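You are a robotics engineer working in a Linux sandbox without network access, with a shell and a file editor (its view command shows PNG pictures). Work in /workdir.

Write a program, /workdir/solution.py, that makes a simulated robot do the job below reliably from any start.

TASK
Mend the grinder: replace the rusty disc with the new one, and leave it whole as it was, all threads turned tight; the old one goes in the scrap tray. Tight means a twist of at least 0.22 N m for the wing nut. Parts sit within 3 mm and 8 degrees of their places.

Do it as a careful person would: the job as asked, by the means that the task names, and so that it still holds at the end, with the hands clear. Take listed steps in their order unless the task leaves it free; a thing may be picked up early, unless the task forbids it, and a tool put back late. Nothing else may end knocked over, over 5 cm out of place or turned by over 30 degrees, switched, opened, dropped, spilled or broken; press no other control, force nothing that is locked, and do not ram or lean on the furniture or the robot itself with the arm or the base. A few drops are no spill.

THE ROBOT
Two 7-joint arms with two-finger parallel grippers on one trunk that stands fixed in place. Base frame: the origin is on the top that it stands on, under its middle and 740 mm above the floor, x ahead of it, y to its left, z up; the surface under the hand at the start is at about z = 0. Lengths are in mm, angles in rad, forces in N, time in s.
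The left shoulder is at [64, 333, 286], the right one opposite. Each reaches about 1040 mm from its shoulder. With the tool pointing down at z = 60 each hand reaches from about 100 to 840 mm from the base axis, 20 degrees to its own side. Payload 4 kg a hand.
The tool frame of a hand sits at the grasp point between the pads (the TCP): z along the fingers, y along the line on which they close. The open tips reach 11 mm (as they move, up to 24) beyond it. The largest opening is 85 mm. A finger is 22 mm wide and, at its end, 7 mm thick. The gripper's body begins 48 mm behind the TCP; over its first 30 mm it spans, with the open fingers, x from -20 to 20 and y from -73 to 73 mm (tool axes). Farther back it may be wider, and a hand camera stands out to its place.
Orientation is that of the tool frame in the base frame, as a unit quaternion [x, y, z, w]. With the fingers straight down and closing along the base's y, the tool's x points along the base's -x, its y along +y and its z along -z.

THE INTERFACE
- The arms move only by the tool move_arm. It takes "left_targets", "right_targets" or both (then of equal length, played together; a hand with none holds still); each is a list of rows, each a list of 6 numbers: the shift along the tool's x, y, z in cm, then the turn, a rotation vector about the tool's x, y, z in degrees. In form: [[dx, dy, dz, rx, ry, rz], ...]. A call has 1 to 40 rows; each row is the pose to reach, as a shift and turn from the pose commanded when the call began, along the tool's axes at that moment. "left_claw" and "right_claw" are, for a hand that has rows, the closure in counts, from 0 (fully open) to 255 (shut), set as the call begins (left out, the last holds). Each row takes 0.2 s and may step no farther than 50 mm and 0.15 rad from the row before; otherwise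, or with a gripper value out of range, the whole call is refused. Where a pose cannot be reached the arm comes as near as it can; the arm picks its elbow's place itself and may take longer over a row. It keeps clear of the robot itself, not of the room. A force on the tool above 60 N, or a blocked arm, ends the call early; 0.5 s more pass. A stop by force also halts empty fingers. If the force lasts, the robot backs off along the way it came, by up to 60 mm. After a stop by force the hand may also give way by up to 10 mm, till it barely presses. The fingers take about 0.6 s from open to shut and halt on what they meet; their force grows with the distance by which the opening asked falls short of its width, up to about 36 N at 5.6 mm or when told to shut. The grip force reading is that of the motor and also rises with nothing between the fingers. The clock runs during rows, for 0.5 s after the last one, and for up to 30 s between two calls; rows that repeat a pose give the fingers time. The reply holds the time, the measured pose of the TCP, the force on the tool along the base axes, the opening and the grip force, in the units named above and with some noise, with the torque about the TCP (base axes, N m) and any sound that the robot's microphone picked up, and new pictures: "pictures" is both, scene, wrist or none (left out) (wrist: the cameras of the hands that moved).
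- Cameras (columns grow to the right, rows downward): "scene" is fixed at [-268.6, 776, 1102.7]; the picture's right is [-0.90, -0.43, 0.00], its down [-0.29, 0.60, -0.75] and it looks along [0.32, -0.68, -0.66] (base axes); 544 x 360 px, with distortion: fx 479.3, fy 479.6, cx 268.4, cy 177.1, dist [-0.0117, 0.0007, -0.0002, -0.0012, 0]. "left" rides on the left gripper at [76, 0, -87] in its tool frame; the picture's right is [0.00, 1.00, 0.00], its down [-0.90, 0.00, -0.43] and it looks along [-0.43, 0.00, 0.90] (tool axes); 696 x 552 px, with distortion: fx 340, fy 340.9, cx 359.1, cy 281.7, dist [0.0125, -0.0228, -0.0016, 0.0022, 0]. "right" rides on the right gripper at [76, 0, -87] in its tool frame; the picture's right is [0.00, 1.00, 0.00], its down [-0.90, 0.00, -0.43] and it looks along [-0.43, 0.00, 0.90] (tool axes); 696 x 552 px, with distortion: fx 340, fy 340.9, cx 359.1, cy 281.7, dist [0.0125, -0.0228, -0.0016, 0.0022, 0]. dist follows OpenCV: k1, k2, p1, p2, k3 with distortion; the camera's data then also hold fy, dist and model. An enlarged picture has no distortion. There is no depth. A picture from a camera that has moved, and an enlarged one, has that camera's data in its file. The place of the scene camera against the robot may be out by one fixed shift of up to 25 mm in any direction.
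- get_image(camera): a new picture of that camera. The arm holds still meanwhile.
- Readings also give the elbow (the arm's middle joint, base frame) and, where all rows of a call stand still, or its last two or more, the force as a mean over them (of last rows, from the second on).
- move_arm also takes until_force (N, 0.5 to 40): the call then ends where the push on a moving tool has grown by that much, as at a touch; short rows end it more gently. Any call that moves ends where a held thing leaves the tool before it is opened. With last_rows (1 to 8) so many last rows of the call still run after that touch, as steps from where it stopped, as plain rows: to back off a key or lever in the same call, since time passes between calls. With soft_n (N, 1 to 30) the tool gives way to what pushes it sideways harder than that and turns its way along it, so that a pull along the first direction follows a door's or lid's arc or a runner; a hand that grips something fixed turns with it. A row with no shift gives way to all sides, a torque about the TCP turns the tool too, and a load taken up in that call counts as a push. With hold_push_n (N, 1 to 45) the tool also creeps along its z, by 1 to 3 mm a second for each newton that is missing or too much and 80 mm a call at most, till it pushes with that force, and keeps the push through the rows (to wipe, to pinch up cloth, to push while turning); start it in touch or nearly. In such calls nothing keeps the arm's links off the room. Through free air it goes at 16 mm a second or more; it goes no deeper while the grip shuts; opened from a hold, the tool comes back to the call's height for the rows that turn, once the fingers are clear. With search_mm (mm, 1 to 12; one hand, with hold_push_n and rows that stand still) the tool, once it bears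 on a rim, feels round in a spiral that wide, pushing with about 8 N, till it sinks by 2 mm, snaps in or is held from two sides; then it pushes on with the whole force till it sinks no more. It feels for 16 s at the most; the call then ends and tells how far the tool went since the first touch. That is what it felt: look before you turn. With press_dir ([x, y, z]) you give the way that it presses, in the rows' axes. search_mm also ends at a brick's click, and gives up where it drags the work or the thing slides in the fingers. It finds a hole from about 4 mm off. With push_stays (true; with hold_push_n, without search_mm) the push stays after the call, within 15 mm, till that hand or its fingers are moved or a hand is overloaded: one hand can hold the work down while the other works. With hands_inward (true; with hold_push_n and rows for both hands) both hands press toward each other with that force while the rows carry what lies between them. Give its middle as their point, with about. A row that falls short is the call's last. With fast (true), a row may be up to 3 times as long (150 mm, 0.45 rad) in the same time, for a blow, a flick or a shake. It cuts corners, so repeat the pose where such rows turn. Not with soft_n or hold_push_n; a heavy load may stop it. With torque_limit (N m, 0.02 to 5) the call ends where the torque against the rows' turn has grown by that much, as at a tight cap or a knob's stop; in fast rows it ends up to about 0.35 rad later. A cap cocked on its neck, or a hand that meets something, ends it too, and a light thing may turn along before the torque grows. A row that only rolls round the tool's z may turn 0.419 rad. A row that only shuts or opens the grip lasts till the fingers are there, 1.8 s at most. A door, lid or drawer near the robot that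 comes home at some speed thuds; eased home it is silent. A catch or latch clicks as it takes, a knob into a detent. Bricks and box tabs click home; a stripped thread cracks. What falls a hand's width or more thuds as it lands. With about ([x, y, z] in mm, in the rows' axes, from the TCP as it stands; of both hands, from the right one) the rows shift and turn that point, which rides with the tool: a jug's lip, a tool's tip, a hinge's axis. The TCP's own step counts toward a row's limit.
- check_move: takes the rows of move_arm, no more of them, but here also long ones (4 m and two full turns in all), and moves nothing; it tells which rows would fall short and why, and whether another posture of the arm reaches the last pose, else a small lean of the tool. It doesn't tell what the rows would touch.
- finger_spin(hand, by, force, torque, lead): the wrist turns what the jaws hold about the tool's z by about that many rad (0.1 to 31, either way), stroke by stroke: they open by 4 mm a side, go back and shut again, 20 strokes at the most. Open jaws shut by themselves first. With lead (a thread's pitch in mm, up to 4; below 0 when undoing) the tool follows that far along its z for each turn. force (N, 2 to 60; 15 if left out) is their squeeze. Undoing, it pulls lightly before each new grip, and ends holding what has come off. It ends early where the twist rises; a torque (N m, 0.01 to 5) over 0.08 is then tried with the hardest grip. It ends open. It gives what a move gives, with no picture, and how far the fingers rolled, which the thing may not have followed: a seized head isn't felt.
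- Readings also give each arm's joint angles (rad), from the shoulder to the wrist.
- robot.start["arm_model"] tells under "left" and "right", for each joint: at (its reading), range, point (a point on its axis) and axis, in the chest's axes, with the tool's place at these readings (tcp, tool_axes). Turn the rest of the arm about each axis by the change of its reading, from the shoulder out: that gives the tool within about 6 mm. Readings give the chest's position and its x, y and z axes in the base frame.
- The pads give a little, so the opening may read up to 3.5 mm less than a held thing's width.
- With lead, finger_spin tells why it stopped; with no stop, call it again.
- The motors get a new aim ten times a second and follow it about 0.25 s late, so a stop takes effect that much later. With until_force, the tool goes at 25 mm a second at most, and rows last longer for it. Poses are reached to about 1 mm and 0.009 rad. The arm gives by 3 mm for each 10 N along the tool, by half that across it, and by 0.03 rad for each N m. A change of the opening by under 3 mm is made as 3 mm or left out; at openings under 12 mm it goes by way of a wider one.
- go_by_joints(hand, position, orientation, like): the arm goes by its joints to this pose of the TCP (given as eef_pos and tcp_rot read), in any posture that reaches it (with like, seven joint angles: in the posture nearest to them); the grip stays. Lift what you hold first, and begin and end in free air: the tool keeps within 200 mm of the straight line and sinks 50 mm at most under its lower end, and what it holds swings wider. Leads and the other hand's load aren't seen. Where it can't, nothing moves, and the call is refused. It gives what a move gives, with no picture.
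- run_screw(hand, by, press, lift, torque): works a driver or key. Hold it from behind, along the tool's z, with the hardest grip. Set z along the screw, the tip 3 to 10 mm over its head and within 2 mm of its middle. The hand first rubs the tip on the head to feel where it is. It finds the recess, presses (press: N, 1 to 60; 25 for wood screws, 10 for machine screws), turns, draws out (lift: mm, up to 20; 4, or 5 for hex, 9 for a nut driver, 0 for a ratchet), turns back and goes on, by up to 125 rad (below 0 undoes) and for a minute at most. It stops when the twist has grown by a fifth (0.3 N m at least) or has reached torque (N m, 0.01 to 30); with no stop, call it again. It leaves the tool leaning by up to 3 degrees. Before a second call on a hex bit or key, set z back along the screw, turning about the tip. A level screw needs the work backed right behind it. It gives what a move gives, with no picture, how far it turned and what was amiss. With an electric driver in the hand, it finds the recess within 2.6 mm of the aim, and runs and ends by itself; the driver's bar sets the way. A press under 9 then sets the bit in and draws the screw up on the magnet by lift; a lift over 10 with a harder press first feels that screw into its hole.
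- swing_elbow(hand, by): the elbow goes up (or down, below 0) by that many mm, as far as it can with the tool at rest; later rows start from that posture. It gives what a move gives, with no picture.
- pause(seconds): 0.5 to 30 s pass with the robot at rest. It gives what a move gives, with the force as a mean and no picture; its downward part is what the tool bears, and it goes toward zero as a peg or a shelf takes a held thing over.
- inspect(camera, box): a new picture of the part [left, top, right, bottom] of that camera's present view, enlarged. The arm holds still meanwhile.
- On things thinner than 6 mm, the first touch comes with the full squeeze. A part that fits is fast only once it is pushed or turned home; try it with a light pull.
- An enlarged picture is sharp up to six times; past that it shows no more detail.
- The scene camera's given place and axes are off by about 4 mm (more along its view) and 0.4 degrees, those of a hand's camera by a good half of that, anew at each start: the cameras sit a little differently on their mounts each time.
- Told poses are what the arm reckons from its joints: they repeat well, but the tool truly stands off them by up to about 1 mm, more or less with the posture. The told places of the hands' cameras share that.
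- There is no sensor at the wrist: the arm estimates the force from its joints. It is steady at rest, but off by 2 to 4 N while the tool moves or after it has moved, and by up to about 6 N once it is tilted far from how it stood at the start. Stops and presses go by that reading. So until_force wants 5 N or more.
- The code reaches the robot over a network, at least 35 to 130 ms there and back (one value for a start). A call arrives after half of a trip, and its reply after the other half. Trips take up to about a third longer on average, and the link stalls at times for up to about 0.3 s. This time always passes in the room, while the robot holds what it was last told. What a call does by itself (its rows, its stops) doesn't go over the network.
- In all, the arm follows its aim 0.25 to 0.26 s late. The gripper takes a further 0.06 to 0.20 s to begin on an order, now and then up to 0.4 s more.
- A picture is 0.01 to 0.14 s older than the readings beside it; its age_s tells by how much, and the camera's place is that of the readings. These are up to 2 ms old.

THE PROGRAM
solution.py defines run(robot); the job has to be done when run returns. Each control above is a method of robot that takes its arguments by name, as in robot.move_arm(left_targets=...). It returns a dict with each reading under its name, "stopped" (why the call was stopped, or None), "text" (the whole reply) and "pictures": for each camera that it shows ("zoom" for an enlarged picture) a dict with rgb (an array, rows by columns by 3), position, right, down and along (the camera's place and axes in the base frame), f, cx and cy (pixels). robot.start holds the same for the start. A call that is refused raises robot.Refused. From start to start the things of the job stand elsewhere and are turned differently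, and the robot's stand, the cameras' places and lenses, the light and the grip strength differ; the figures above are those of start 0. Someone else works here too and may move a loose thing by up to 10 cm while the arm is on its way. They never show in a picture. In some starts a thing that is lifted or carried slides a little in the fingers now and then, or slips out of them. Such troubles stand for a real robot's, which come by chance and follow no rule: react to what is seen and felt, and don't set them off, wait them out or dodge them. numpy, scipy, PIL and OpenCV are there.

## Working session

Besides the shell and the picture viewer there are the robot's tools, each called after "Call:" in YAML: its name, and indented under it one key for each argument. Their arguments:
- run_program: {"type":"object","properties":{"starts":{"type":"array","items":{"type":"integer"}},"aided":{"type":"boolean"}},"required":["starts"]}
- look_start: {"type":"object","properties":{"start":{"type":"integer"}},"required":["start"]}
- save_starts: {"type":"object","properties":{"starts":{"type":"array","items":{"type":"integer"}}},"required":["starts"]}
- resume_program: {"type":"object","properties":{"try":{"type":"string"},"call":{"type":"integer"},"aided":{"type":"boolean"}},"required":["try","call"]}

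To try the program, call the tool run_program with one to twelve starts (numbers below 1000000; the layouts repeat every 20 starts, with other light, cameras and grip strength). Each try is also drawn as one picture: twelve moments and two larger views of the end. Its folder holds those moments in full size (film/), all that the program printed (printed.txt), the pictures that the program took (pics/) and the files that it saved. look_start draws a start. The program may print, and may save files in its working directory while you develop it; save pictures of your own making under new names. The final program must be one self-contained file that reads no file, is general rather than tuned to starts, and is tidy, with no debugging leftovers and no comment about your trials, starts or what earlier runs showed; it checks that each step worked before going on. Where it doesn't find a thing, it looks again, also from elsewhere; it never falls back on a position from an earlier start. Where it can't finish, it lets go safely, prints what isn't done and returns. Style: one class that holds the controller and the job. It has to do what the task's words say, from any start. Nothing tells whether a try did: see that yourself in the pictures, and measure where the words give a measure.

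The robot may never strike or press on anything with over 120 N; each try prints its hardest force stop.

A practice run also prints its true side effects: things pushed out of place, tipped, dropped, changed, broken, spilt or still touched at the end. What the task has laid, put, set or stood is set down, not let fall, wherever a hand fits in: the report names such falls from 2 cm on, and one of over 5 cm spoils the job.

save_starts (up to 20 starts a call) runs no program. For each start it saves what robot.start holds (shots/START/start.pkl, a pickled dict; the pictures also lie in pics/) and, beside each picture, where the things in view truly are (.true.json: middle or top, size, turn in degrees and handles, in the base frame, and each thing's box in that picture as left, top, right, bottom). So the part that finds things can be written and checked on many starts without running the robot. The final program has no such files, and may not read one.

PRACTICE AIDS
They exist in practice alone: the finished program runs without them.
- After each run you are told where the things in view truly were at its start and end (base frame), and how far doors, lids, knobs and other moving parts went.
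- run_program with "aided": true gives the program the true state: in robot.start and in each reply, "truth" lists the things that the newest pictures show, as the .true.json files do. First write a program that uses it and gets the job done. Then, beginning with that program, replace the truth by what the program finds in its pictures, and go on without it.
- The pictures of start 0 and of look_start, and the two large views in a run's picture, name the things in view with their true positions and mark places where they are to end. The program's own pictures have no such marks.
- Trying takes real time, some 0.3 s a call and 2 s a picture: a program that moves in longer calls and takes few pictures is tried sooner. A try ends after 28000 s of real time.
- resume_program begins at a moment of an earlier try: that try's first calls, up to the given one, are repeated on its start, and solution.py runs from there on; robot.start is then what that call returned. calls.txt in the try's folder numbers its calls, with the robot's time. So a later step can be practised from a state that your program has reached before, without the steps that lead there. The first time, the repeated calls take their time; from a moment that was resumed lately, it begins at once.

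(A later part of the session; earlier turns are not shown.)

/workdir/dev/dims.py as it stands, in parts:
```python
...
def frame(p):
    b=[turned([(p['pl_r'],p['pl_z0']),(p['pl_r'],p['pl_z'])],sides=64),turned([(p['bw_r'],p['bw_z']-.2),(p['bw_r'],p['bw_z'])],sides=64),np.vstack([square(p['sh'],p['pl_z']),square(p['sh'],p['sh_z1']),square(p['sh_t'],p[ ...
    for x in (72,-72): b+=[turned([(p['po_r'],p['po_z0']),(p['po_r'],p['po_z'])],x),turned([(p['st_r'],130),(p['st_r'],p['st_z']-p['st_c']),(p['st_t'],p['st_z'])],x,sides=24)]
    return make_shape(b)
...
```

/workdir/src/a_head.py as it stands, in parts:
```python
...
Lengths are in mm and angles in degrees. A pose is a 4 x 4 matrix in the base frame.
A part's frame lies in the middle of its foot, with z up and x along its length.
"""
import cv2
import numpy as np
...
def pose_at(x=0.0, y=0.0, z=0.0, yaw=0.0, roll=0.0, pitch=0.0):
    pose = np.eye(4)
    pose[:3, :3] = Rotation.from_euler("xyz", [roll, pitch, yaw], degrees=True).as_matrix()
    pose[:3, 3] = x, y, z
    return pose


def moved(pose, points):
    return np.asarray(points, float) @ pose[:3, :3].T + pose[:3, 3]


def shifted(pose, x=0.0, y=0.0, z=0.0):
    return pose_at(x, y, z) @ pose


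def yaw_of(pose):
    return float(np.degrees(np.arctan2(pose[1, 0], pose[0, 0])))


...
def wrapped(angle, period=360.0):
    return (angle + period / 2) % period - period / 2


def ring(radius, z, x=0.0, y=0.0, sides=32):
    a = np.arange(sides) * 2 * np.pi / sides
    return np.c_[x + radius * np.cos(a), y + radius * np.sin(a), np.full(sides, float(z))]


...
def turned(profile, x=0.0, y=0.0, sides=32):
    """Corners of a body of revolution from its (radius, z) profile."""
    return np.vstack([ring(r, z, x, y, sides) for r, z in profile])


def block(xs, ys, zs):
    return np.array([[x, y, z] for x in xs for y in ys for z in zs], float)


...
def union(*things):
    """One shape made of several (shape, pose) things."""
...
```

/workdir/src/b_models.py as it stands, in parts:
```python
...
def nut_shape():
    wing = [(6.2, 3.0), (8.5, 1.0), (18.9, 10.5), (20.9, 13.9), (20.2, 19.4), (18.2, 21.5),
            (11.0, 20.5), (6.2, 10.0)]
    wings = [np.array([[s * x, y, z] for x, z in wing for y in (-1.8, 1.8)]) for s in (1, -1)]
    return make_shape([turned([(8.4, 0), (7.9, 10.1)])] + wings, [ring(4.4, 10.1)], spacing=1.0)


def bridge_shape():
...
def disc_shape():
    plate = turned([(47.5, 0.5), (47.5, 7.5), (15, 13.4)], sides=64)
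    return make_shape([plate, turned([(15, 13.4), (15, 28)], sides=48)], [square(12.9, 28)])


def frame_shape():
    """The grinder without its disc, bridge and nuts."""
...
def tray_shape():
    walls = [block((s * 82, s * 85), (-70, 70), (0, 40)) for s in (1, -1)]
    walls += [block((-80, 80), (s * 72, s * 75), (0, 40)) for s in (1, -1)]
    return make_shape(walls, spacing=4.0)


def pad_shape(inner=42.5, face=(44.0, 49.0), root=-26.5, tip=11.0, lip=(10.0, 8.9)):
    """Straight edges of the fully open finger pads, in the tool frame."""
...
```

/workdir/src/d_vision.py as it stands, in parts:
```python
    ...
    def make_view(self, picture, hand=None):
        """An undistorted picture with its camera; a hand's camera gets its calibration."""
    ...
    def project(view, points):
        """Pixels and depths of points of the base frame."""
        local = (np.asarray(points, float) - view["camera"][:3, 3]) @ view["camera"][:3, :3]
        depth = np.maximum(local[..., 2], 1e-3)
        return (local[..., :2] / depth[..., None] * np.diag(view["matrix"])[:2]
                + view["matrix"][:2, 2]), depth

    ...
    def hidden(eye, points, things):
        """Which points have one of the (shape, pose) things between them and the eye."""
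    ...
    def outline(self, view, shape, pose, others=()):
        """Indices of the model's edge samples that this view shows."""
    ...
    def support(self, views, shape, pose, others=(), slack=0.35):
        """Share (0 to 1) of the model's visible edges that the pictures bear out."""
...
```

```bash
cd /workdir && python3 - <<'E'
s=open('src/a_head.py').read()
s=s.replace('''def ring(radius''','''def swung(pose, centre, angle):
    """The pose turned about the upright through this point."""
    return pose_at(*centre[:2], yaw=angle) @ shifted(pose, -centre[0], -centre[1])


def bearing(start, end):
    return float(np.degrees(np.arctan2(end[1] - start[1], end[0] - start[0])))


def apart(one, other):
    """Level distance between two poses."""
    return float(np.linalg.norm(one[:2, 3] - other[:2, 3]))


def angle_between(one, other):
    return float(np.degrees(Rotation.from_matrix(one[:3, :3].T @ other[:3, :3]).magnitude()))


def glide(start, end, step=45.0):
    """Poses along the straight way from start to end, spaced as the arm's rows need them."""
    turn = Rotation.from_matrix(start[:3, :3].T @ end[:3, :3]).as_rotvec()
    shift = end[:3, 3] - start[:3, 3]
    count = int(max(1, np.ceil(np.linalg.norm(shift) / step), np.ceil(np.linalg.norm(turn) / 0.14)))
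    poses = []
    for share in np.arange(1, count + 1) / count:
        pose = shifted(start, *shift * share)
        pose[:3, :3] = start[:3, :3] @ Rotation.from_rotvec(turn * share).as_matrix()
        poses.append(pose)
    return poses


def ring(radius''')
s=s.replace('''A part's frame lies in the middle of its foot, with z up and x along its length.
''','''A part's frame lies in the middle of its foot, with z up and x along its length.
A hand's frame lies at the TCP, with z toward the wrist and x the way that its camera looks.
''')
open('src/a_head.py','w').write(s)
E
cat > src/c_motion.py <<'E'

def make_part(name, shape, marks, period, radius, seat=None, grip=0.0, width=0.0, peek=(0, 0, 0)):
    """What is known of a thing.

    marks: (colour, points) that a picture of it shows; period: the turn after which it looks
    the same; seat: its place on the grinder; grip: the TCP's height over its foot; width: the
    opening that holds it; peek: where the hand waits, from the seat, to see past it.
    """
    return {"name": name, "shape": shape, "marks": marks, "period": period, "radius": radius,
            "seat": seat, "grip": grip, "width": width, "peek": peek,
            "pose": None, "mounted": False, "grasp": None}


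def make_nut(name, x):
    marks = [("metal", np.vstack([ring(5.5, 8, sides=8), block((-17, -12, 12, 17), (0,), (12, 18))])),
             ("plain", np.vstack([block((-20, -8, 8, 20), (-17, 17), (5,)),
                                  block((-32, 32), (-6, 6), (10,))]))]
    return make_part(name, nut_shape(), marks, 180, 21, pose_at(x, 0, NUT_Z), 26, 16.3, (20, 0, 25))


def make_bridge():
    marks = [("metal", block(np.linspace(-80, 80, 11), (-7, 0, 7), (9,))),
             ("plain", np.vstack([block((-80, -55, -30, 30, 55, 80), (-22, 22), (5,)),
                                  block((-96, 96), (-8, 0, 8), (5,))]))]
    return make_part("bridge", bridge_shape(), marks, 180, 87, pose_at(z=BRIDGE_Z), 55, 7.7, (0, 30, 38))


def make_disc(name, colour):
    marks = [(colour, np.vstack([ring(24, 12, sides=8), ring(41, 8, sides=16)])),
             ("plain", ring(57, 4, sides=24))]
    return make_part(name, disc_shape(), marks, 90, 48, pose_at(z=DISC_Z), 41, 29.7, (55, 0, 65))


def make_tray():
    def border(x, y, z):
        return np.vstack([block(np.linspace(-x, x, 5), (-y, y), (z,)),
                          block((-x, x), np.linspace(-y, y, 5)[1:-1], (z,))])

    marks = [("red", border(74, 64, 35)), ("not red", border(100, 90, 25))]
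    return make_part("scrap tray", tray_shape(), marks, 180, 113)


def make_grinder():
    """The whole grinder as it stands at the start."""
    shape = union((frame_shape(), np.eye(4)), (disc_shape(), pose_at(z=DISC_Z)),
                  (bridge_shape(), pose_at(z=BRIDGE_Z)))
    marks = [("rust", block((-22, -8, 8, 22), (-36, -27, 27, 36), (110,))),
             ("metal", block(np.linspace(-80, 80, 11), (-6, 6), (138,)))]
    return make_part("grinder", shape, marks, 180, 125)


# ---------------------------------------------------------------- the robot

HANDS = ("left", "right")
OPEN, AJAR, SHUT = 0, 90, 255
FLIP = np.diag([-1.0, 1.0, -1.0, 1.0])
CELL = 10.0
LAYERS = np.arange(5.0, 290.0, 20.0)
CORNER = np.array([-400.0, -900.0])
CELLS = (135, 180)
ON_A_PLANE = (3, 3, 0.3, 0.1, 0.1, 8)


class GrinderMender:
    """Controller of the two arms, their eyes and the job."""

    def __init__(self, robot):
        self.robot = robot
        self.state = robot.start
        self.aim = {hand: self.hand_pose(hand) for hand in HANDS}
        self.base, self.sense = {}, {}
        for hand in HANDS:
            model = robot.start["arm_model"][hand]
            self.base[hand] = np.add(model["point"][0], robot.start["chest position"])[:2]
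            self.sense[hand] = np.sign(model["axis"][6][2])
        self.posts = [np.zeros(2), *self.base.values()]
        self.mount, self.correction, self.wood = {}, {}, {}
        cells = np.stack(np.meshgrid(*map(np.arange, CELLS), indexing="ij"), axis=-1)
        self.ground = CORNER + CELL * cells
        self.seen = np.zeros((*CELLS, len(LAYERS)), bool)
        self.free = np.zeros_like(self.seen)
        self.heights = self.margins = None

        self.frame = frame_shape()
        self.grinder, self.tray, self.bridge = make_grinder(), make_tray(), make_bridge()
        self.rusty, self.new = make_disc("rusty disc", "rust"), make_disc("new disc", "metal")
        self.nuts = [make_nut("first wing nut", STUD_X), make_nut("second wing nut", -STUD_X)]
        self.parts = [*self.nuts, self.bridge, self.rusty, self.new]
        for part in (*self.nuts, self.bridge, self.rusty):
            part["mounted"] = True
        self.hand = None
        self.held = None

    # ------------------------------------------------------------ readings

    def hand_pose(self, hand):
        tool = pose_at(*self.state[f"{hand}_eef_pos"])
        tool[:3, :3] = Rotation.from_quat(self.state[f"{hand}_tcp_rot"]).as_matrix()
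        return tool @ FLIP

    def opening(self, hand):
        return self.state[f"{hand}_opening"]

    def twist(self, hand, pose=None):
        """How far the wrist is rolled from the middle of its range, now or at that pose."""
        if pose is None:
            return self.sense[hand] * np.degrees(self.state[f"{hand}_joint angles"][6])
        return wrapped(yaw_of(pose) - bearing(self.base[hand], pose[:2, 3]) - 180)

    def twisted(self, hand, point, twist):
        """The upright hand pose at this point that rolls the wrist so far."""
        return pose_at(*point, yaw=bearing(self.base[hand], point) + 180 + twist)

    # ------------------------------------------------------------ moving

    def rows(self, hand, poses):
        back = FLIP @ np.linalg.inv(self.aim[hand])
        steps = [back @ pose @ FLIP for pose in poses]
        return {f"{hand}_targets": [
            np.r_[step[:3, 3] / 10, Rotation.from_matrix(step[:3, :3]).as_rotvec(degrees=True)].tolist()
            for step in steps]}

    def play(self, poses, claw=None, hand=None, **options):
        """Take a hand through these poses. Returns why it stopped short, or None."""
        hand = hand or self.hand
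        if claw is not None:
            options[f"{hand}_claw"] = claw
        for first in range(0, len(poses), 40):
            chunk = poses[first:first + 40]
            self.state = self.robot.move_arm(**self.rows(hand, chunk), **options)
            self.aim[hand] = chunk[-1]
            stop = self.state["stopped"] or ("out of reach" in self.state["text"] and "out of reach")
            if stop or "hold_push_n" in options:
                self.aim[hand] = self.hand_pose(hand)
            if self.held and hand == self.hand and self.opening(hand) < 1.5:
                name, self.held = self.held["name"], None
                raise RuntimeError(f"the {name} slipped out of the fingers")
            if stop:
                return stop
        return None

    def follow(self, poses, claw=None, hand=None):
        stop = self.play(poses, claw, hand)
        if stop:
            raise RuntimeError(f"the arm did not get through ({stop})")

    def go(self, pose, claw=None, step=45.0):
        self.follow(glide(self.aim[self.hand], pose, step), claw)

    def rise(self, by, step=20.0):
        self.go(shifted(self.aim[self.hand], z=by), step=step)

    def grip(self, claw):
        self.follow([self.aim[self.hand]], claw)

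    def settle(self, pose, claw=None):
        """Go to a pose and correct what the readings show to be left over."""
        self.go(pose, claw, step=25.0)
        for _ in range(3):
            now = self.hand_pose(self.hand)
            if apart(now, pose) < 0.3 and abs(now[2, 3] - pose[2, 3]) < 0.8 and angle_between(now, pose) < 0.4:
                break
            self.go(pose @ np.linalg.inv(now) @ self.aim[self.hand])

    def lower(self, depth, force=6.0):
        """Go down gently till something bears the hand. Returns how far it got."""
        top = self.hand_pose(self.hand)[2, 3]
        aim = self.aim[self.hand]
        self.play(glide(aim, shifted(aim, z=-depth), max(2.0, depth / 12)), until_force=force)
        return top - self.hand_pose(self.hand)[2, 3]

    def rolled(self, start, angle):
        """Poses that roll the hand about its own axis."""
        count = max(1, int(np.ceil(abs(angle) / 23)))
        return [start @ pose_at(yaw=angle * k / count) for k in range(1, count + 1)]

    def track(self, start, end):
        """A level way between two points that bends round the trunk and the arms' bases."""
        points = np.linspace(start, end, int(np.linalg.norm(end - start) // 40) + 2)
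        for post in self.posts:
            keep = min(230.0, np.linalg.norm(start - post), np.linalg.norm(end - post))
            away = points - post
            distance = np.linalg.norm(away, axis=1, keepdims=True) + 1e-6
            points = post + away * np.maximum(1, keep / distance)
        return points

    def route(self, hand, goal):
        """Poses that take a hand up, over what stands in the way and down to the goal."""
        start = self.aim[hand]
        track = self.track(start[:2, 3], goal[:2, 3])
        reach, hang = 55, 25
        if self.held and hand == self.hand:
            reach, hang = max(55, self.held["radius"] + 15), self.held["grip"] + 5
        level = max(self.height_near(track, reach).max() + hang + 20,
                    self.height_near(track, 120).max() - 20)
        sweep = wrapped(bearing(self.base[hand], goal[:2, 3]) - bearing(self.base[hand], start[:2, 3]))
        turn = self.twist(hand, goal) - self.twist(hand) + sweep
        turn += wrapped(yaw_of(goal) - yaw_of(start) - turn)
        count = max(len(track), int(abs(turn) / 8) + 2)
        shares = np.linspace(0, 1, count)
        track = np.c_[[np.interp(shares, np.linspace(0, 1, len(track)), axis) for axis in track.T]].T
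        lean = pose_at(yaw=-yaw_of(start)) @ shifted(start, *-start[:3, 3])
        heights = np.maximum(level, np.linspace(start[2, 3], goal[2, 3], count))
        marks = [pose_at(*point, z, yaw_of(start) + turn * share) @ lean
                 for point, z, share in zip(track, heights, shares)]
        poses = []
        for one, other in zip([start] + marks, marks + [goal]):
            if not np.allclose(one, other, atol=1e-6):
                poses += glide(one, other)
        return poses or [goal]

    def travel(self, goal, claw=None, hand=None):
        self.follow(self.route(hand or self.hand, goal), claw, hand)

    def reachable(self, hand, poses):
        picked = poses[::-1][::len(poses) // 40 + 1][::-1]
        return "every row is in reach" in self.robot.check_move(**self.rows(hand, picked))["text"]

    def choose(self, hand, options, limit=14):
        """The cheapest of the (cost, poses, ...) options whose poses the hand can go through."""
        def cost(option):
            first = option[1][0]
            twist = self.twist(hand, first)
            return (option[0] + 0.1 * abs(twist - self.twist(hand)) + 0.1 * abs(twist)
                    + 3 * max(0, abs(twist) - 145) + 3 * max(map(self.crowding, option[1][::3])))

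        for option in sorted(options, key=cost)[:limit]:
            if self.reachable(hand, self.route(hand, option[1][0]) + option[1][1:]):
                return option
        return None

    def make_room(self, hand, places):
        """Move the other hand away from where this one is going to work."""
        idle = HANDS[1 - HANDS.index(hand)]
        shares = np.linspace(0.4, 1, 5)[:, None]
        base, now = self.base[idle], self.aim[idle][:2, 3]
        work = np.vstack([self.base[hand] + shares * (place - self.base[hand]) for place in places])

        def room(point):
            arm = base + shares * (point - base)
            return min(330.0, np.linalg.norm(arm[:, None] - work, axis=2).min())

        options = []
        for radius in (240, 320, 420):
            for point in base + ring(radius, 0, sides=24)[:, :2]:
                track = self.track(now, point)
                margins = self.on_map(self.margins, track)
                if (room(point) > room(now) + 25 and np.linalg.norm(point) > 230 and margins[-1] > 140
                        and margins.min() >= min(140, margins[0]) - 10
                        and abs(bearing(base, point)) < 125):
                    pose = self.twisted(idle, (*point, 420), np.clip(self.twist(idle), -150, 150))
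                    options.append((0.15 * np.linalg.norm(point - now) - room(point), [pose]))
        option = self.choose(idle, options, limit=6)
        if option:
            self.travel(option[1][0], hand=idle)

    def hands_for(self, places):
        """The hands, that one first which lies best for these places."""
        def strain(hand):
            reach = np.linalg.norm(np.array(places) - self.base[hand], axis=1)
            return np.max(np.abs(reach - 420) + 3 * np.maximum(0, 215 - reach)) - 60 * (hand == self.hand)

        return sorted(HANDS, key=strain)

E
cat > src/e_find.py <<'E'
    def calibrate(self, hand):
        """Find how a hand's camera really sits from the picture of its open finger pads."""
        if self.opening(hand) < 84:
            self.follow([self.aim[hand]], OPEN, hand)
        view = self.make_view(self.robot.get_image(camera=hand)["pictures"][hand])
        told = np.linalg.inv(self.hand_pose(hand) @ FLIP) @ view["camera"]
        view["camera"] = told
        pads = self.fit([view], pad_shape(), np.eye(4), (2, 2, 2, 0.25, 0.25, 0.25), 6, pivot=told[:3, 3])
        if self.support([view], pad_shape(), pads) < 0.6:
            pads = np.eye(4)
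        self.mount[hand] = np.linalg.inv(pads) @ told
        self.correction[hand] = np.linalg.inv(told) @ self.mount[hand]

    def look(self, camera):
        """A whole picture, sorted by colour; what it shows of the bench goes into the map."""
        view = self.make_view(self.robot.get_image(camera=camera)["pictures"][camera], camera)
        self.sort_colours(view, camera)
        self.map_bench(view)
        return view

    def close_up(self, points):
        """An enlarged picture of these points from the working hand."""
        pixels = self.project(self.lens(), points)[0]
        size = np.array(self.robot.start["pictures"][self.hand]["rgb"].shape[1::-1])
        low, high = np.clip(pixels.min(axis=0) - 12, 0, size), np.clip(pixels.max(axis=0) + 12, 0, size)
        extent = size * np.clip(np.max((high - low) / size), 1 / 6, 1)
        low = np.clip((low + high - extent) / 2, 0, size - extent)
        reply = self.robot.inspect(camera=self.hand, box=[int(edge) for edge in (*low, *low + extent)])
        return self.make_view(reply["pictures"]["zoom"], self.hand)

    def lens(self):
        """The working hand's camera where it is now, without a picture."""
        picture = self.robot.start["pictures"][self.hand]
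        return {"camera": self.hand_pose(self.hand) @ FLIP @ self.mount[self.hand],
                "matrix": np.array([[picture["f"], 0, picture["cx"]], [0, picture["f"], picture["cy"]]])}

    def sort_colours(self, view, camera):
        """Tell wood, metal, rust and red apart by their tint against the bench's own."""
        logs = np.log(cv2.GaussianBlur(view["rgb"], (0, 0), 0.8) + 4)
        tints = np.stack([logs[..., 0] - logs[..., 1], logs[..., 1] - logs[..., 2], logs.mean(axis=2)])
        like_wood = (np.abs(tints[0] - 0.3) < 0.2) & (np.abs(tints[1] - 0.5) < 0.2) & (tints[2] > 3.7)
        if like_wood.sum() > self.wood.get(camera, (0,))[0]:
            self.wood[camera] = like_wood.sum(), np.median(tints[:, like_wood], axis=1)
        wood_tint = self.wood[camera][1] if camera in self.wood else np.array([0.28, 0.42, 4.6])
        red, yellow, light = tints - wood_tint[:, None, None]
        colours = {"wood": (np.abs(red) < 0.09) & (yellow > -0.11) & (yellow < 0.25) & (light > -1.1),
                   "metal": (red < -0.15) & (yellow < -0.24) & (light > -1.2),
                   "rust": (red > 0.15) & (red < 0.55) & (yellow < 0.02) & (yellow > -0.4),
                   "red": red > 0.6}
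        colours["plain"] = ~colours["metal"] & ~colours["rust"]
        colours["not red"] = ~colours["red"]
        colours["bench"] = ndimage.binary_erosion(ndimage.binary_opening(colours["wood"], iterations=6),
                                                  iterations=2)
        view["colours"] = colours

    def shows(self, view, colour, points):
        """Which points the picture shows in this colour, and which lie in it at all."""
        image = view["colours"][colour]
        pixels = np.round(self.project(view, points)[0]).astype(int)
        inside = np.all((pixels >= 0) & (pixels < image.shape[::-1]), axis=-1)
        pixels[~inside] = 0
        return image[pixels[..., 1], pixels[..., 0]] & inside, inside

    # ------------------------------------------------------------ the map of the bench

    def map_bench(self, view):
        """Space is free wherever a picture shows bare bench behind it."""
        for layer, z in enumerate(LAYERS):
            bare, inside = self.shows(view, "bench", np.dstack([self.ground, np.full(CELLS, z)]))
            self.seen[..., layer] |= inside
            self.free[..., layer] |= bare
        taken = np.zeros(CELLS, bool) | True
        self.heights = np.zeros(CELLS, np.float32)
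        for layer, z in enumerate(LAYERS):
            taken = ~self.free[..., layer] & (self.seen[..., layer] | taken)
            self.heights[taken] = z + 15
        bench = np.zeros(CELLS, np.uint8)
        bare = np.argwhere(ndimage.binary_opening(self.free[..., 0], iterations=2))
        if len(bare):
            cv2.fillConvexPoly(bench, cv2.convexHull(bare[:, ::-1].astype(np.int32)), 1)
        self.margins = CELL * ndimage.distance_transform_edt(bench)

    @staticmethod
    def on_map(values, points):
        cells = np.round((np.asarray(points)[..., :2] - CORNER) / CELL).astype(int)
        cells = np.clip(cells, 0, np.array(CELLS) - 1)
        return values[cells[..., 0], cells[..., 1]]

    def height_near(self, points, radius):
        """Height of the tallest thing within this distance of each point."""
        around = np.vstack([[0, 0, 0], *(ring(r, 0, sides=int(r / 2)) for r in np.arange(radius, 5, -15))])
        return self.on_map(self.heights, np.asarray(points)[..., None, :2] + around[:, :2]).max(axis=-1)

    def crowding(self, pose):
        """How far the hand's camera or knuckles would reach into anything at this pose."""
        points = moved(pose, np.vstack([block((-120, -95, -70), (-40, 0, 40), (60,)),
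                                        block((-25, 25), (-85, 85), (40,))]))
        posts = np.linalg.norm(np.array(self.posts) - points[1, :2], axis=1).min()
        return max(0.0, np.max(self.on_map(self.heights, points) - points[:, 2])) + max(0.0, 130 - posts)

    # ------------------------------------------------------------ finding things

    def spot(self, view, part, near=None):
        """Where a whole picture shows this thing standing upright: (quality, pose)."""
        step = np.clip(part["radius"] / 8, 3, 7)
        low, high = CORNER, CORNER + CELL * np.array(CELLS)
        if near is not None:
            low, high = near[:2, 3] - 150, near[:2, 3] + 150
        places = np.stack(np.meshgrid(np.arange(low[0], high[0], step), np.arange(low[1], high[1], step),
                                      [0.0]), axis=-1).reshape(-1, 3)
        places = places[self.on_map(self.margins, places) > 0]
        for other in self.parts:
            if other is not part and other["pose"] is not None and other["radius"] == part["radius"] \
                    and other["marks"][0][0] == part["marks"][0][0] and other is not self.held:
                places = places[np.linalg.norm(places[:, :2] - other["pose"][:2, 3], axis=1) > 15]
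        colour, points = part["marks"][0]
        places = places[self.shows(view, colour, places[:, None] + points[::3])[0].mean(axis=1) > 0.2]
        yaws = [0] if part["period"] == 90 else np.arange(0, 180, 10)
        scores = np.ones((len(yaws), len(places)))
        for row, yaw in zip(scores, yaws):
            for colour, points in part["marks"]:
                row *= self.shows(view, colour, places[:, None] + moved(pose_at(yaw=yaw), points))[0].mean(axis=1)
        best = 0.0, None
        for _ in range(4):
            if not scores.size or scores.max() < 0.4:
                break
            turn, index = np.unravel_index(scores.argmax(), scores.shape)
            pose = self.fit([view], part["shape"], pose_at(*places[index], yaws[turn]),
                            (8, 8, 0.3, 0.1, 0.1, 8), 1.5 * step)
            quality = scores.max() * self.support([view], part["shape"], pose, slack=0.8)
            if quality > best[0]:
                best = quality, pose
            scores[:, np.linalg.norm(places - places[index], axis=1) < part["radius"] / 2] = 0
        return best

    def best_turn(self, view, part, pose, others=()):
        """The pose turned about its axis so that it matches the picture best."""
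        turns = [pose @ pose_at(yaw=yaw) for yaw in np.arange(0, part["period"], 6)]
        return max(turns, key=lambda turned_pose: self.support([view], part["shape"], turned_pose, others, 0.7))

    def note_pose(self, part, pose):
        """Keep a thing's pose; of those that look the same, the one nearest to the last."""
        if part["pose"] is not None:
            turn = yaw_of(part["pose"]) - yaw_of(pose)
            pose = pose @ pose_at(yaw=turn - wrapped(turn, part["period"]))
        part["pose"] = pose

    def sight(self, part):
        """Look for a loose thing near where it was and measure it closely."""
        quality, pose = self.spot(self.look(self.hand), part, part["pose"])
        if quality < 0.2:
            return False
        shape, others = part["shape"], self.carried()
        view = self.close_up(moved(pose, shape["points"]))
        pose = self.fit([view], shape, pose, ON_A_PLANE, 4, others)
        if part["period"] == 90:
            pose = self.fit([view], shape, self.best_turn(view, part, pose, others), ON_A_PLANE, 2, others)
        if self.support([view], shape, pose, others, 0.5) < 0.45:
            return False
        self.note_pose(part, pose)
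        return True

    def carried(self):
        """The thing in the hand as a list of (shape, pose)."""
        return [(self.held["shape"], self.hand_pose(self.hand) @ self.held["grasp"])] if self.held else []

    def seat_of(self, part):
        return self.grinder["pose"] @ part["seat"]

    def assembly(self):
        """The grinder with the disc and bridge that are on it now, in its own frame."""
        return union((self.frame, np.eye(4)), *[(part["shape"], part["seat"]) for part in self.parts
                                                if part["mounted"] and part not in self.nuts])

    def sight_grinder(self, focus, radius):
        """Measure the grinder anew, as the working hand sees it round this pose."""
        shape = self.assembly()
        others = self.carried() + [(nut["shape"], nut["pose"]) for nut in self.nuts if nut["mounted"]]
        view = self.close_up(moved(focus, turned([(radius, -10), (radius, 25)], sides=12)))
        pose = self.fit([view], shape, self.grinder["pose"], (1.5, 1.5, 0.3, 0.05, 0.05, 0.4), 4, others,
                        pivot=focus[:3, 3])
        if self.support([view], shape, pose, others, 0.5) < 0.4:
            raise RuntimeError("the grinder does not look as it should")
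        self.grinder["pose"] = pose_at(*pose[:3, 3], yaw_of(pose))
        return view

    def sight_nut(self, nut):
        """Measure how high a nut sits on its stud and how it is turned."""
        view = self.sight_grinder(self.seat_of(nut), 45)
        others = [(self.assembly(), self.grinder["pose"])]
        pose = shifted(self.seat_of(nut), z=nut["pose"][2, 3] - NUT_Z)
        pose = self.fit([view], nut["shape"], self.best_turn(view, nut, pose, others),
                        (0.3, 0.3, 3, 0.2, 0.2, 6), 3, others)
        if self.support([view], nut["shape"], pose, others, 0.5) < 0.45:
            raise RuntimeError(f"the {nut['name']} is not on its stud")
        nut["pose"] = pose_at(*self.seat_of(nut)[:2, 3], pose[2, 3], yaw_of(pose))

    def sight_in_hand(self, spread, reach):
        """Measure how the held part lies in the fingers."""
        part, hand = self.held, self.hand_pose(self.hand)
        view = self.close_up(moved(hand @ part["grasp"], part["shape"]["points"]))
        view["camera"] = FLIP @ self.mount[self.hand]
        view["blockers"] = [(shape, FLIP) for shape, _ in view["blockers"]]
        grasp = self.fit([view], part["shape"], part["grasp"], spread, reach, pivot=np.array([0, 0, -15.0]))
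        if self.support([view], part["shape"], grasp, slack=0.5) < 0.4:
            raise RuntimeError(f"the {part['name']} does not lie well in the fingers")
        part["grasp"] = grasp

    def notice(self, view, things):
        for thing in things:
            quality, pose = self.spot(view, thing)
            if quality > max(0.25, 0.9 * thing.get("quality", 0)):
                thing["quality"], thing["pose"] = quality, pose

    def look_around(self, point, things):
        """Pictures all round from high over this point, by a hand that gets there."""
        for hand in self.hands_for([point]):
            self.make_room(hand, [point])
            poses = [self.twisted(hand, (*point, 420), twist) for twist in (-120, 0, 120)]
            views = []
            for pose in poses[::-1] if self.twist(hand) > 0 else poses:
                if self.reachable(hand, self.route(hand, pose)):
                    self.hand = hand
                    self.travel(pose, OPEN)
                    views.append(self.look(hand))
                    self.notice(views[-1], things)
            if views:
                return views
        return []

    def vantage_points(self, centre):
        """Points over the bench to look from, the nearest to this one first and spread apart."""
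        points = self.ground[self.margins > 150]
        points = points[(points[:, 0] > 150) & (np.linalg.norm(points, axis=1) < 750)]
        for post in self.posts:
            points = points[np.linalg.norm(points - post, axis=1) > 240]
        chosen = []
        while len(points) and len(chosen) < 5:
            chosen.append(points[np.linalg.norm(points - centre, axis=1).argmin()])
            points = points[np.linalg.norm(points - chosen[-1], axis=1) > 220]
        return chosen

    def survey(self):
        """Find the grinder, the new disc and the tray, and map the room round them."""
        things = [self.grinder, self.new, self.tray]
        for hand in HANDS:
            self.calibrate(hand)
        for view in [self.look(camera) for camera in ("scene", *HANDS)]:
            self.notice(view, things)
        known = self.grinder["pose"] is not None
        centre = self.grinder["pose"][:2, 3] if known else np.array([300.0, 0.0])
        for point in self.vantage_points(centre):
            views = self.look_around(point, things)
            if views and self.grinder["pose"] is not None:
                self.grinder["pose"] = self.fit(views, self.grinder["shape"], self.grinder["pose"], ON_A_PLANE, 6)
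            if views and all(thing["pose"] is not None for thing in things):
                break
        missing = [thing["name"] for thing in things if thing["pose"] is None]
        if missing:
            raise RuntimeError("could not find the " + " and the ".join(missing))
        for part in self.parts:
            if part["mounted"]:
                part["pose"] = self.seat_of(part)

E
cat > dev/lab.py <<'E'
import pickle,glob,json,sys,time,os
src=''.join(open(f).read() for f in sorted(glob.glob('/workdir/src/*.py')))
exec(src)
np.set_printoptions(precision=2,suppress=True,linewidth=200)
def load(f): return pickle.load(open(f,'rb'))
class Fake:
    def __init__(s,d): s.start=d
    def get_image(s,camera): return {'pictures':{camera:s.start['pictures'][camera]}}
def mender(start):
    m=GrinderMender(Fake(load(f'/workdir/shots/{start}/start.pkl')))
    for h in HANDS: m.calibrate(h)
    return m
def truth(start):
    T={}
    for c in ('scene','left','right'):
        for t in json.load(open(f'/workdir/shots/{start}/pics/000_{c}.true.json'))['things']:
            if 'centre' in t: T[t['name']]=t
            else: T.setdefault(t['name'],dict(t,centre=t['top']))
    return T
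def draw(v,view,things,k=1.0,gain=1.0):
    im=np.clip(view['rgb'][...,::-1]*gain,0,255).astype(np.uint8); im=cv2.resize(im,None,fx=k,fy=k,interpolation=cv2.INTER_CUBIC)
    for i,(sh,po) in enumerate(things):
        idx=v.outline(view,sh,po,[t for j,t in enumerate(things) if j!=i])
        px,_=v.project(view,moved(po,sh['points'][idx]))
        for q in (px+0.5)*k-0.5: cv2.circle(im,(int(q[0]*16),int(q[1]*16)),16,[(0,255,0),(255,0,255),(0,255,255),(255,255,0),(0,0,255)][i%5],-1,cv2.LINE_AA,4)
    return im
def sheet(ims,cols,f='/workdir/dev/t.png'):
    H=max(i.shape[0] for i in ims);W=max(i.shape[1] for i in ims)
    out=np.zeros((H*((len(ims)+cols-1)//cols),W*cols,3),np.uint8)
    for n,i in enumerate(ims): out[n//cols*H:n//cols*H+i.shape[0],n%cols*W:n%cols*W+i.shape[1]]=i
    cv2.imwrite(f,out)
def six(T): return np.r_[T[:3,3],np.degrees(Rotation.from_matrix(T[:3,:3]).as_rotvec())]
E
cat > dev/det.py <<'E'
from lab import *
for s in range(int(sys.argv[1]),int(sys.argv[2])):
    m=mender(s); T=truth(s); t0=time.time()
    views=[m.look(c) for c in ('scene','left','right')]; t1=time.time()
    out=[]
    for th,name in ((m.grinder,'pressure bridge'),(m.new,'new disc'),(m.tray,'scrap tray')):
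        o=name[-6:]+':'
        for v in views:
            q,p=m.spot(v,th)
            if p is None: o+='      -      '
            elif name in T: o+=' %.2f/%3.0f/%3.0f'%(q,np.linalg.norm(p[:2,3]-T[name]['centre'][:2]),wrapped(yaw_of(p)-T[name]['yaw'],180) if th is not m.new else 0)
            else: o+=' %.2f/  ?/  ?'%q
        out.append(o)
    print(s,' | '.join(out),'%.1f %.1f'%(t1-t0,time.time()-t1))
E
cd dev && python3 det.py 0 20
```

```text
0 bridge: 0.51/ 40/ -1 0.54/  1/ -0 0.61/  1/ -0 | w disc: 0.59/ 30/  0 0.72/  1/  0 0.52/438/  0 | p tray: 0.42/ 18/ -4 0.57/  2/ -0 0.46/ 17/-90 0.1 1.7
1 bridge: 0.45/ 33/  0      -       0.74/  1/  0 | w disc: 0.76/ 39/  0 0.12/194/  0 0.75/  1/  0 | p tray: 0.66/ 27/  0      -            -       0.1 1.2
2 bridge: 0.35/ 23/  1 0.34/  2/ -0 0.53/  1/ -0 | w disc: 0.31/691/  0 0.70/  2/  0 0.76/  1/  0 | p tray: 0.53/ 28/  1      -            -       0.1 1.3
3 bridge: 0.30/ 45/ -0 0.45/  2/  0 0.59/  2/  0 | w disc: 0.77/ 41/  0 0.60/  1/  0 0.54/533/  0 | p tray: 0.46/ 37/  1 0.58/  1/  0 0.11/ 29/-56 0.1 1.5
4 bridge: 0.35/ 32/ -2 0.65/  1/  0 0.61/  1/ -0 | w disc: 0.79/ 31/  0 0.55/  1/  0 0.68/  0/  0 | p tray: 0.57/ 25/  0      -            -       0.1 1.3
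5 bridge: 0.57/ 11/  0 0.78/  1/  0 0.60/  2/ -0 | w disc: 0.26/819/  0 0.32/707/  0 0.84/  1/  0 | p tray: 0.69/  9/  0      -       0.40/  4/ -0 0.1 1.4
6 bridge: 0.45/ 27/  1 0.69/  1/ -0 0.49/  2/ -0 | w disc: 0.85/ 21/  0 0.73/  0/  0 0.76/  2/  0 | p tray: 0.30/ 16/-24      -            -       0.1 1.3
7 bridge: 0.30/ 14/  1      -            -       | w disc: 0.26/418/  0 0.13/311/  0 0.55/  1/  0 | p tray: 0.38/ 17/ -0      -            -       0.1 0.9
8 bridge: 0.43/ 13/  0 0.76/  1/ -0 0.71/  2/ -0 | w disc: 0.91/ 12/  0 0.15/638/  0 0.51/623/  0 | p tray: 0.62/ 15/ -0 0.19/ 40/ -0      -       0.1 1.4
9 bridge: 0.45/  5/  1 0.75/  0/  0 0.68/  1/  0 | w disc: 0.89/  3/  0 0.53/  1/  0 0.72/  1/  0 | p tray: 0.66/  8/  0 0.37/  1/ -0      -       0.1 1.4
10 bridge: 0.57/  9/ -1 0.61/  1/ -0 0.44/  0/ -0 | w disc: 0.27/570/  0 0.72/  2/  0 0.84/  0/  0 | p tray: 0.55/ 15/ -0      -            -       0.1 1.3
11 bridge: 0.46/  5/ -0 0.60/  0/ -0      -       | w disc: 0.34/  5/  0 0.72/  1/  0 0.73/  0/  0 | p tray: 0.16/ 12/  2      -            -       0.1 1.0
12 bridge:      -       0.69/  1/ -0 0.50/  1/  0 | w disc: 0.87/  8/  0 0.66/  1/  0 0.75/  0/  0 | p tray: 0.67/ 15/  0      -       0.15/ 70/ 88 0.1 1.3
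13 bridge: 0.31/ 25/ -1 0.61/  1/  0 0.27/  9/ -0 | w disc: 0.51/ 20/  0 0.73/  1/  0 0.67/  2/  0 | p tray: 0.45/ 20/-90      -            -       0.1 1.3
14 bridge: 0.66/ 56/ -0 0.65/  1/  0      -       | w disc: 0.59/ 48/  0 0.68/  1/  0 0.54/  2/  0 | p tray: 0.31/ 94/  1 0.60/  0/  0      -       0.1 1.4
15 bridge: 0.67/ 12/ -0      -       0.58/  1/ -0 | w disc: 0.35/625/  0 0.55/  1/  0 0.74/  1/  0 | p tray: 0.68/ 10/ -0      -            -       0.1 1.1
16 bridge: 0.62/  8/ -0 0.78/  1/  0 0.55/  1/  0 | w disc: 0.91/ 10/  0 0.51/576/  0 0.23/588/  0 | p tray: 0.57/  5/  0      -            -       0.1 1.2
17 bridge: 0.39/  7/  0 0.58/  3/ -0 0.38/  2/ -0 | w disc: 0.83/  9/  0 0.68/  4/  0 0.78/  2/  0 | p tray: 0.49/  5/ -0      -       0.16/ 45/ 89 0.1 1.4
18 bridge: 0.33/ 24/  1 0.66/  3/  0 0.64/  1/ -0 | w disc: 0.40/198/  0 0.22/477/  0 0.35/513/  0 | p tray: 0.56/ 23/  0 0.65/  1/  0      -       0.1 1.4
19 bridge: 0.40/ 23/ -0 0.64/  2/ -0      -       | w disc: 0.82/ 28/  0 0.68/  2/  0 0.79/  1/  0 | p tray: 0.63/ 22/  0      -            -       0.1 1.1
```

```bash
cd /workdir/dev && cat > det2.py <<'E'
from lab import *
ims=[]
for s,c,k in json.loads(sys.argv[1]):
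    m=mender(s); views={x:m.look(x) for x in ('scene','left','right')}
    th=getattr(m,k); q,p=m.spot(views[c],th); print(s,c,q)
    ims.append(cv2.resize(draw(m,views[c],[(th['shape'],p)] if p is not None else []),(520,400)))
sheet(ims,3)
E
python3 det2.py '[[0,"right","new"],[3,"right","new"],[8,"right","new"],[18,"scene","new"],[0,"right","tray"],[13,"scene","tray"]]'
```

```text
0 right 0.5159243165765194
3 right 0.5363847598186837
8 right 0.5063072902026619
18 scene 0.39711923749420563
0 right 0.46118258213617763
13 scene 0.4483701870784364
```

View /workdir/dev/t.png

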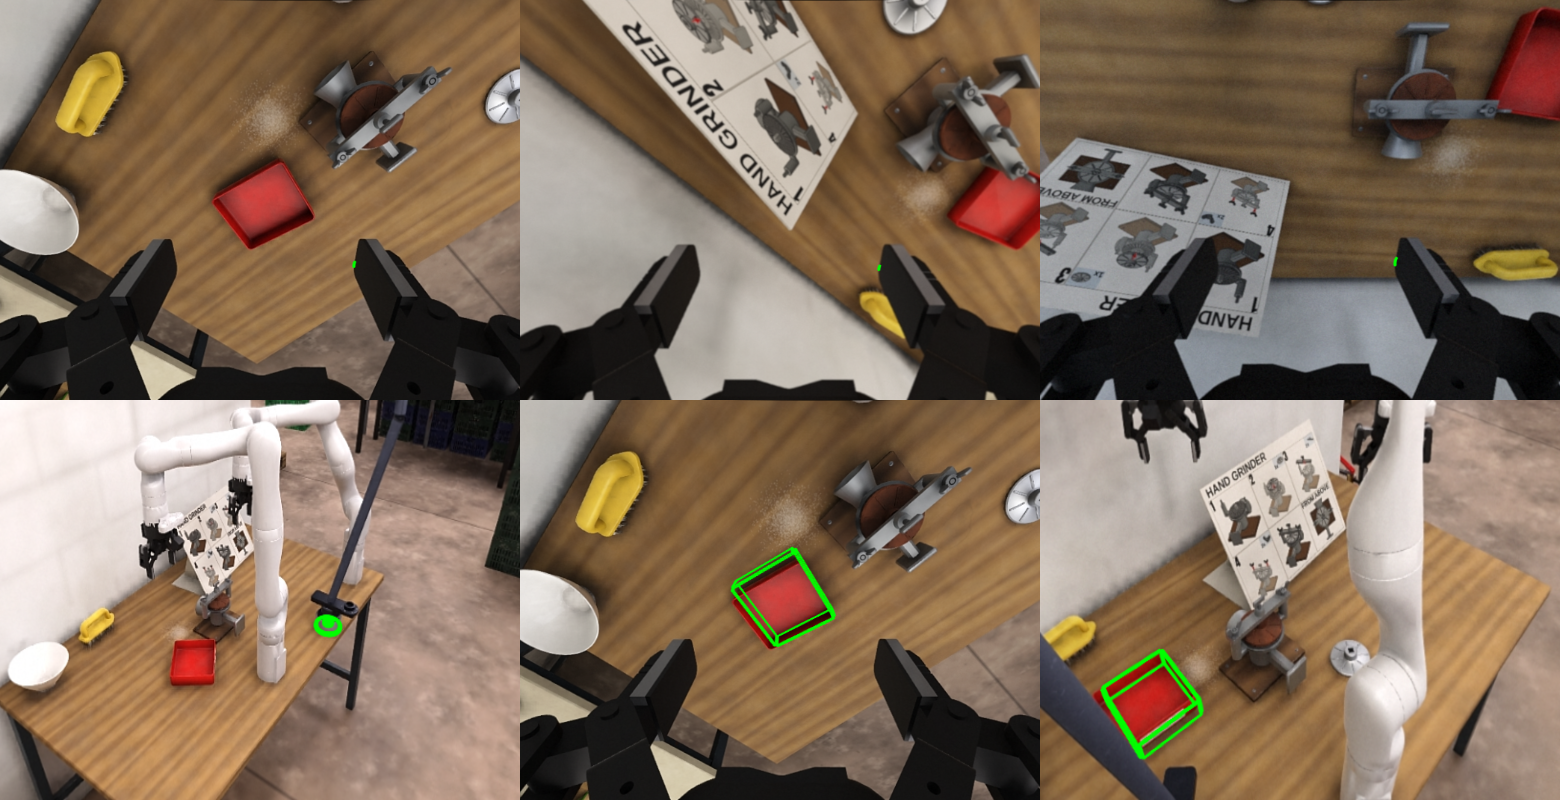

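```bash
cd /workdir && python3 - <<'E'
s=open('src/e_find.py').read()
s=s.replace('''        self.sort_colours(view, camera)
        self.map_bench(view)
        return view
''','''        self.sort_colours(view, camera)
        if camera in HANDS:
            self.map_bench(view)
        return view
''')
s=s.replace('''        view["colours"] = colours

''','''        rows, columns = np.mgrid[3:red.shape[0]:6, 3:red.shape[1]:6]
        rays = np.c_[columns.ravel(), rows.ravel(), np.ones(rows.size)] @ np.linalg.inv(view["matrix"]).T
        covered = self.hidden(view["camera"][:3, 3], moved(view["camera"], 400 * rays),
                              view["blockers"] + (self.carried() if camera == self.hand else []))
        covered = ndimage.binary_dilation(covered.reshape(rows.shape)).astype(np.uint8)
        view["clear"] = cv2.resize(covered, red.shape[::-1], interpolation=cv2.INTER_NEAREST) == 0
        view["colours"] = colours

''')
s=s.replace('''        pixels[~inside] = 0
        return''','''        pixels[~inside] = 0
        inside &= view["clear"][pixels[..., 1], pixels[..., 0]]
        return''')
s=s.replace('''        """Which points the picture shows in this colour, and which lie in it at all."""''','''        """Which points the picture shows in this colour, and which it shows at all."""''')
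a=s.index('    def spot('); b=s.index('    def best_turn')
s=s[:a]+'''    def spot(self, view, part, near=None):
        """Where a whole picture shows this thing standing upright: (quality, pose)."""
        def match(colour, points):
            right, shown = self.shows(view, colour, places[:, None] + points)
            return right.sum(axis=1) / np.maximum(shown.sum(axis=1), 0.7 * len(points))

        step = np.clip(part["radius"] / 8, 3, 7)
        low, high = CORNER, CORNER + CELL * np.array(CELLS)
        if near is not None:
            low, high = near[:2, 3] - 150, near[:2, 3] + 150
        places = np.stack(np.meshgrid(np.arange(low[0], high[0], step), np.arange(low[1], high[1], step),
                                      [0.0]), axis=-1).reshape(-1, 3)
        places = places[self.on_map(self.margins, places) > 0]
        taken = [(post, 90) for post in self.posts]
        if part in self.nuts:
            taken += [(nut["pose"][:2, 3], 15) for nut in self.nuts if nut is not part and not nut["mounted"]]
        for point, distance in taken:
            places = places[np.linalg.norm(places[:, :2] - point, axis=1) > distance]
        places = places[match(part["marks"][0][0], part["marks"][0][1][::3]) > 0.2]
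        yaws = np.arange(0, 180, 10 if part["period"] == 180 else 180)
        scores = np.array([np.prod([match(colour, moved(pose_at(yaw=yaw), points))
                                    for colour, points in part["marks"]], axis=0) for yaw in yaws])
        best = 0.0, None
        for _ in range(5):
            if not scores.size or scores.max() < max(0.4, best[0]):
                break
            turn, index = np.unravel_index(scores.argmax(), scores.shape)
            pose = self.fit([view], part["shape"], pose_at(*places[index], yaws[turn]),
                            (8, 8, 0.3, 0.1, 0.1, 8), 1.5 * step, self.carried())
            quality = scores.max() * self.support([view], part["shape"], pose, self.carried(), 0.8)
            if quality > best[0]:
                best = quality, pose
            scores[np.ix_(np.abs(wrapped(yaws - yaws[turn], 180)) < 35,
                          np.linalg.norm(places - places[index], axis=1) < part["radius"] / 2)] = 0
        return best

'''+s[b:]
a=s.index('    def survey(')
s=s[:a]+'''    def survey(self):
        """Find the grinder, the new disc and the tray, and map the room round them."""
        things = [self.grinder, self.new, self.tray]
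        for hand in HANDS:
            self.calibrate(hand)
        views = [self.look(hand) for hand in HANDS]
        for hand in HANDS:
            side = np.sign(self.twist(hand))
            for twist in (50 * side, -70 * side):
                pose = self.twisted(hand, self.aim[hand][:3, 3], twist)
                poses = self.rolled(self.aim[hand], twist - self.twist(hand))
                if self.reachable(hand, poses):
                    self.follow(poses, hand=hand)
                    views.append(self.look(hand))
        for view in views:
            self.notice(view, things)
        for thing in things:
            if thing["pose"] is None:
                self.search(thing)
        for part in self.parts:
            if part["mounted"]:
                part["pose"] = self.seat_of(part)

    def search(self, thing):
        """Look all over the bench for a thing, first where the scene camera hints at it."""
        hint = self.spot(self.look("scene"), thing)[1]
        last = [pose[:2, 3] for pose in (hint, thing["pose"], self.grinder["pose"]) if pose is not None]
        thing["quality"] = 0.0
        for point in self.vantage_points((last + [np.array([300.0, 0.0])])[0]):
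            self.look_around(point, [thing])
            if thing["quality"]:
                return
        raise RuntimeError(f"could not find the {thing['name']}")

'''
s=s.replace('''                pose = self.twisted(hand, self.aim[hand][:3, 3], twist)
                poses =''','''                poses =''')
s=s.replace('''            if quality > max(0.25, 0.9 * thing.get("quality", 0)):''','''            if quality > max(0.3, thing["quality"]):''')
open('src/e_find.py','w').write(s)
s=open('src/c_motion.py').read()
s=s.replace('''"pose": None, "mounted": False, "grasp": None}''','''"pose": None, "quality": 0.0, "mounted": False, "grasp": None}''')
s=s.replace('''    return {"name": name, "shape": shape, "marks": marks, "period": period, "radius": radius,
            "seat": seat, "grip": grip, "width": width, "peek": peek,
            "pose": None, "quality": 0.0, "mounted": False, "grasp": None}''','''    return {"name": name, "shape": shape, "marks": marks, "period": period, "radius": radius,
            "seat": seat, "grip": grip, "width": width, "peek": peek,
            "pose": None, "quality": 0.0, "mounted": False, "grasp": None}''')
open('src/c_motion.py','w').write(s)
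E
sed -i 's/views=\[m.look(c) for c in (.scene.,.left.,.right.)\]/views=[m.look(c) for c in ("left","right","scene")]/' dev/det.py
cd dev && python3 det.py 20 40
```

```text
20 bridge: 0.45/  3/ -0 0.65/  1/  0 0.53/ 23/ -0 | w disc: 0.71/  2/  0 0.13/330/  0 0.83/ 22/  0 | p tray: 0.58/  4/ -1 0.61/  2/ -0 0.52/ 30/ -2 0.2 1.4
21 bridge:      -       0.48/  1/  0 0.31/ 29/ -1 | w disc: 0.17/213/  0 0.74/  1/  0 0.52/ 32/  0 | p tray:      -            -       0.20/100/ -5 0.2 0.9
22 bridge:      -            -            -       | w disc: 0.65/  1/  0 0.65/  1/  0 0.80/ 16/  0 | p tray:      -            -            -       0.1 0.2
23 bridge: 0.49/  2/ -0 0.66/  1/  0 0.34/ 27/ -1 | w disc: 0.67/  2/  0 0.40/  2/  0 0.78/ 28/  0 | p tray: 0.58/  2/  0 0.40/  1/  1 0.48/ 15/  1 0.1 1.6
24 bridge: 0.62/  1/  0 0.48/  0/ -0 0.39/ 17/ -1 | w disc: 0.49/  1/  0 0.74/  0/  0 0.32/ 17/  0 | p tray:      -       0.35/ 12/ -0 0.67/ 22/ -0 0.1 1.3
25 bridge: 0.65/  1/  0 0.73/  1/  0 0.43/ 14/  0 | w disc: 0.60/  3/  0 0.72/  1/  0 0.79/ 16/  0 | p tray: 0.52/  3/  0      -       0.62/ 14/  0 0.2 1.1
26 bridge: 0.67/  1/ -0 0.55/  1/ -0 0.30/  7/-19 | w disc: 0.71/  1/  0 0.78/  1/  0 0.76/ 14/  0 | p tray:      -            -       0.21/ 94/ 65 0.1 1.3
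27 bridge:      -            -       0.33/ 27/ -1 | w disc: 0.17/455/  0 0.79/  1/  0 0.40/ 19/  0 | p tray:      -            -            -       0.1 0.8
28 bridge: 0.74/  1/ -0 0.69/  1/  0 0.43/ 11/  1 | w disc: 0.10/368/  0 0.15/597/  0 0.27/537/  0 | p tray: 0.54/  1/ -0      -       0.65/ 16/ -0 0.1 1.5
29 bridge:      -       0.75/  1/  0 0.31/ 44/ -1 | w disc: 0.17/173/  0 0.72/  1/  0 0.75/ 46/  0 | p tray:      -       0.53/  3/ -0 0.15/120/  4 0.2 1.0
30 bridge: 0.67/  1/ -0 0.37/  1/ -0 0.58/ 12/  0 | w disc: 0.76/  1/  0 0.84/  2/  0 0.64/ 16/  0 | p tray: 0.43/  1/  0      -       0.56/  5/  0 0.2 1.2
31 bridge: 0.69/  1/  0      -            -       | w disc: 0.77/  2/  0 0.73/  3/  0 0.88/ 18/  0 | p tray:      -            -            -       0.2 0.5
32 bridge: 0.58/  1/  0 0.36/  2/ -0 0.28/  6/ -1 | w disc: 0.61/  3/  0 0.74/  1/  0 0.73/  8/  0 | p tray: 0.36/  1/  0 0.25/  9/-90 0.65/  7/  1 0.2 1.5
33 bridge: 0.59/  2/ -0 0.40/  1/ -0 0.31/  8/ 10 | w disc: 0.61/  2/  0 0.67/  2/  0 0.65/  7/  0 | p tray: 0.35/  2/ -0      -       0.62/ 11/  1 0.1 1.4
34 bridge: 0.62/  2/ -0 0.43/  1/  0 0.32/ 15/ -0 | w disc: 0.75/  1/  0 0.13/226/  0 0.81/ 12/  0 | p tray: 0.64/  3/  0      -       0.48/ 17/ -3 0.2 1.2
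35 bridge: 0.67/  1/  0 0.49/  1/ -0 0.59/ 11/  0 | w disc: 0.49/  1/  0 0.77/  1/  0 0.88/  8/  0 | p tray:      -            -       0.24/ 26/  1 0.2 1.1
36 bridge: 0.76/  2/  0 0.72/  1/  0 0.66/ 14/  0 | w disc: 0.11/610/  0 0.21/541/  0 0.27/547/  0 | p tray:      -            -       0.29/ 16/-88 0.1 1.3
37 bridge: 0.56/  0/  0 0.38/  1/ -0 0.44/  5/ -0 | w disc: 0.75/  2/  0 0.79/  0/  0 0.80/  5/  0 | p tray: 0.38/  1/ -0      -       0.45/  2/ -0 0.2 1.1
38 bridge: 0.77/  1/  0 0.64/  1/  0 0.28/ 30/  0 | w disc: 0.13/357/  0 0.73/  1/  0 0.78/ 28/  0 | p tray: 0.61/  1/  0 0.43/  5/  0 0.63/ 29/  0 0.2 1.5
39 bridge: 0.67/  1/ -0 0.44/  2/ -0 0.44/ 22/  1 | w disc: 0.59/  1/  0 0.82/  1/  0 0.82/ 18/  0 | p tray: 0.48/  1/ -0 0.55/  3/ -0 0.58/ 24/ -0 0.2 1.2
```

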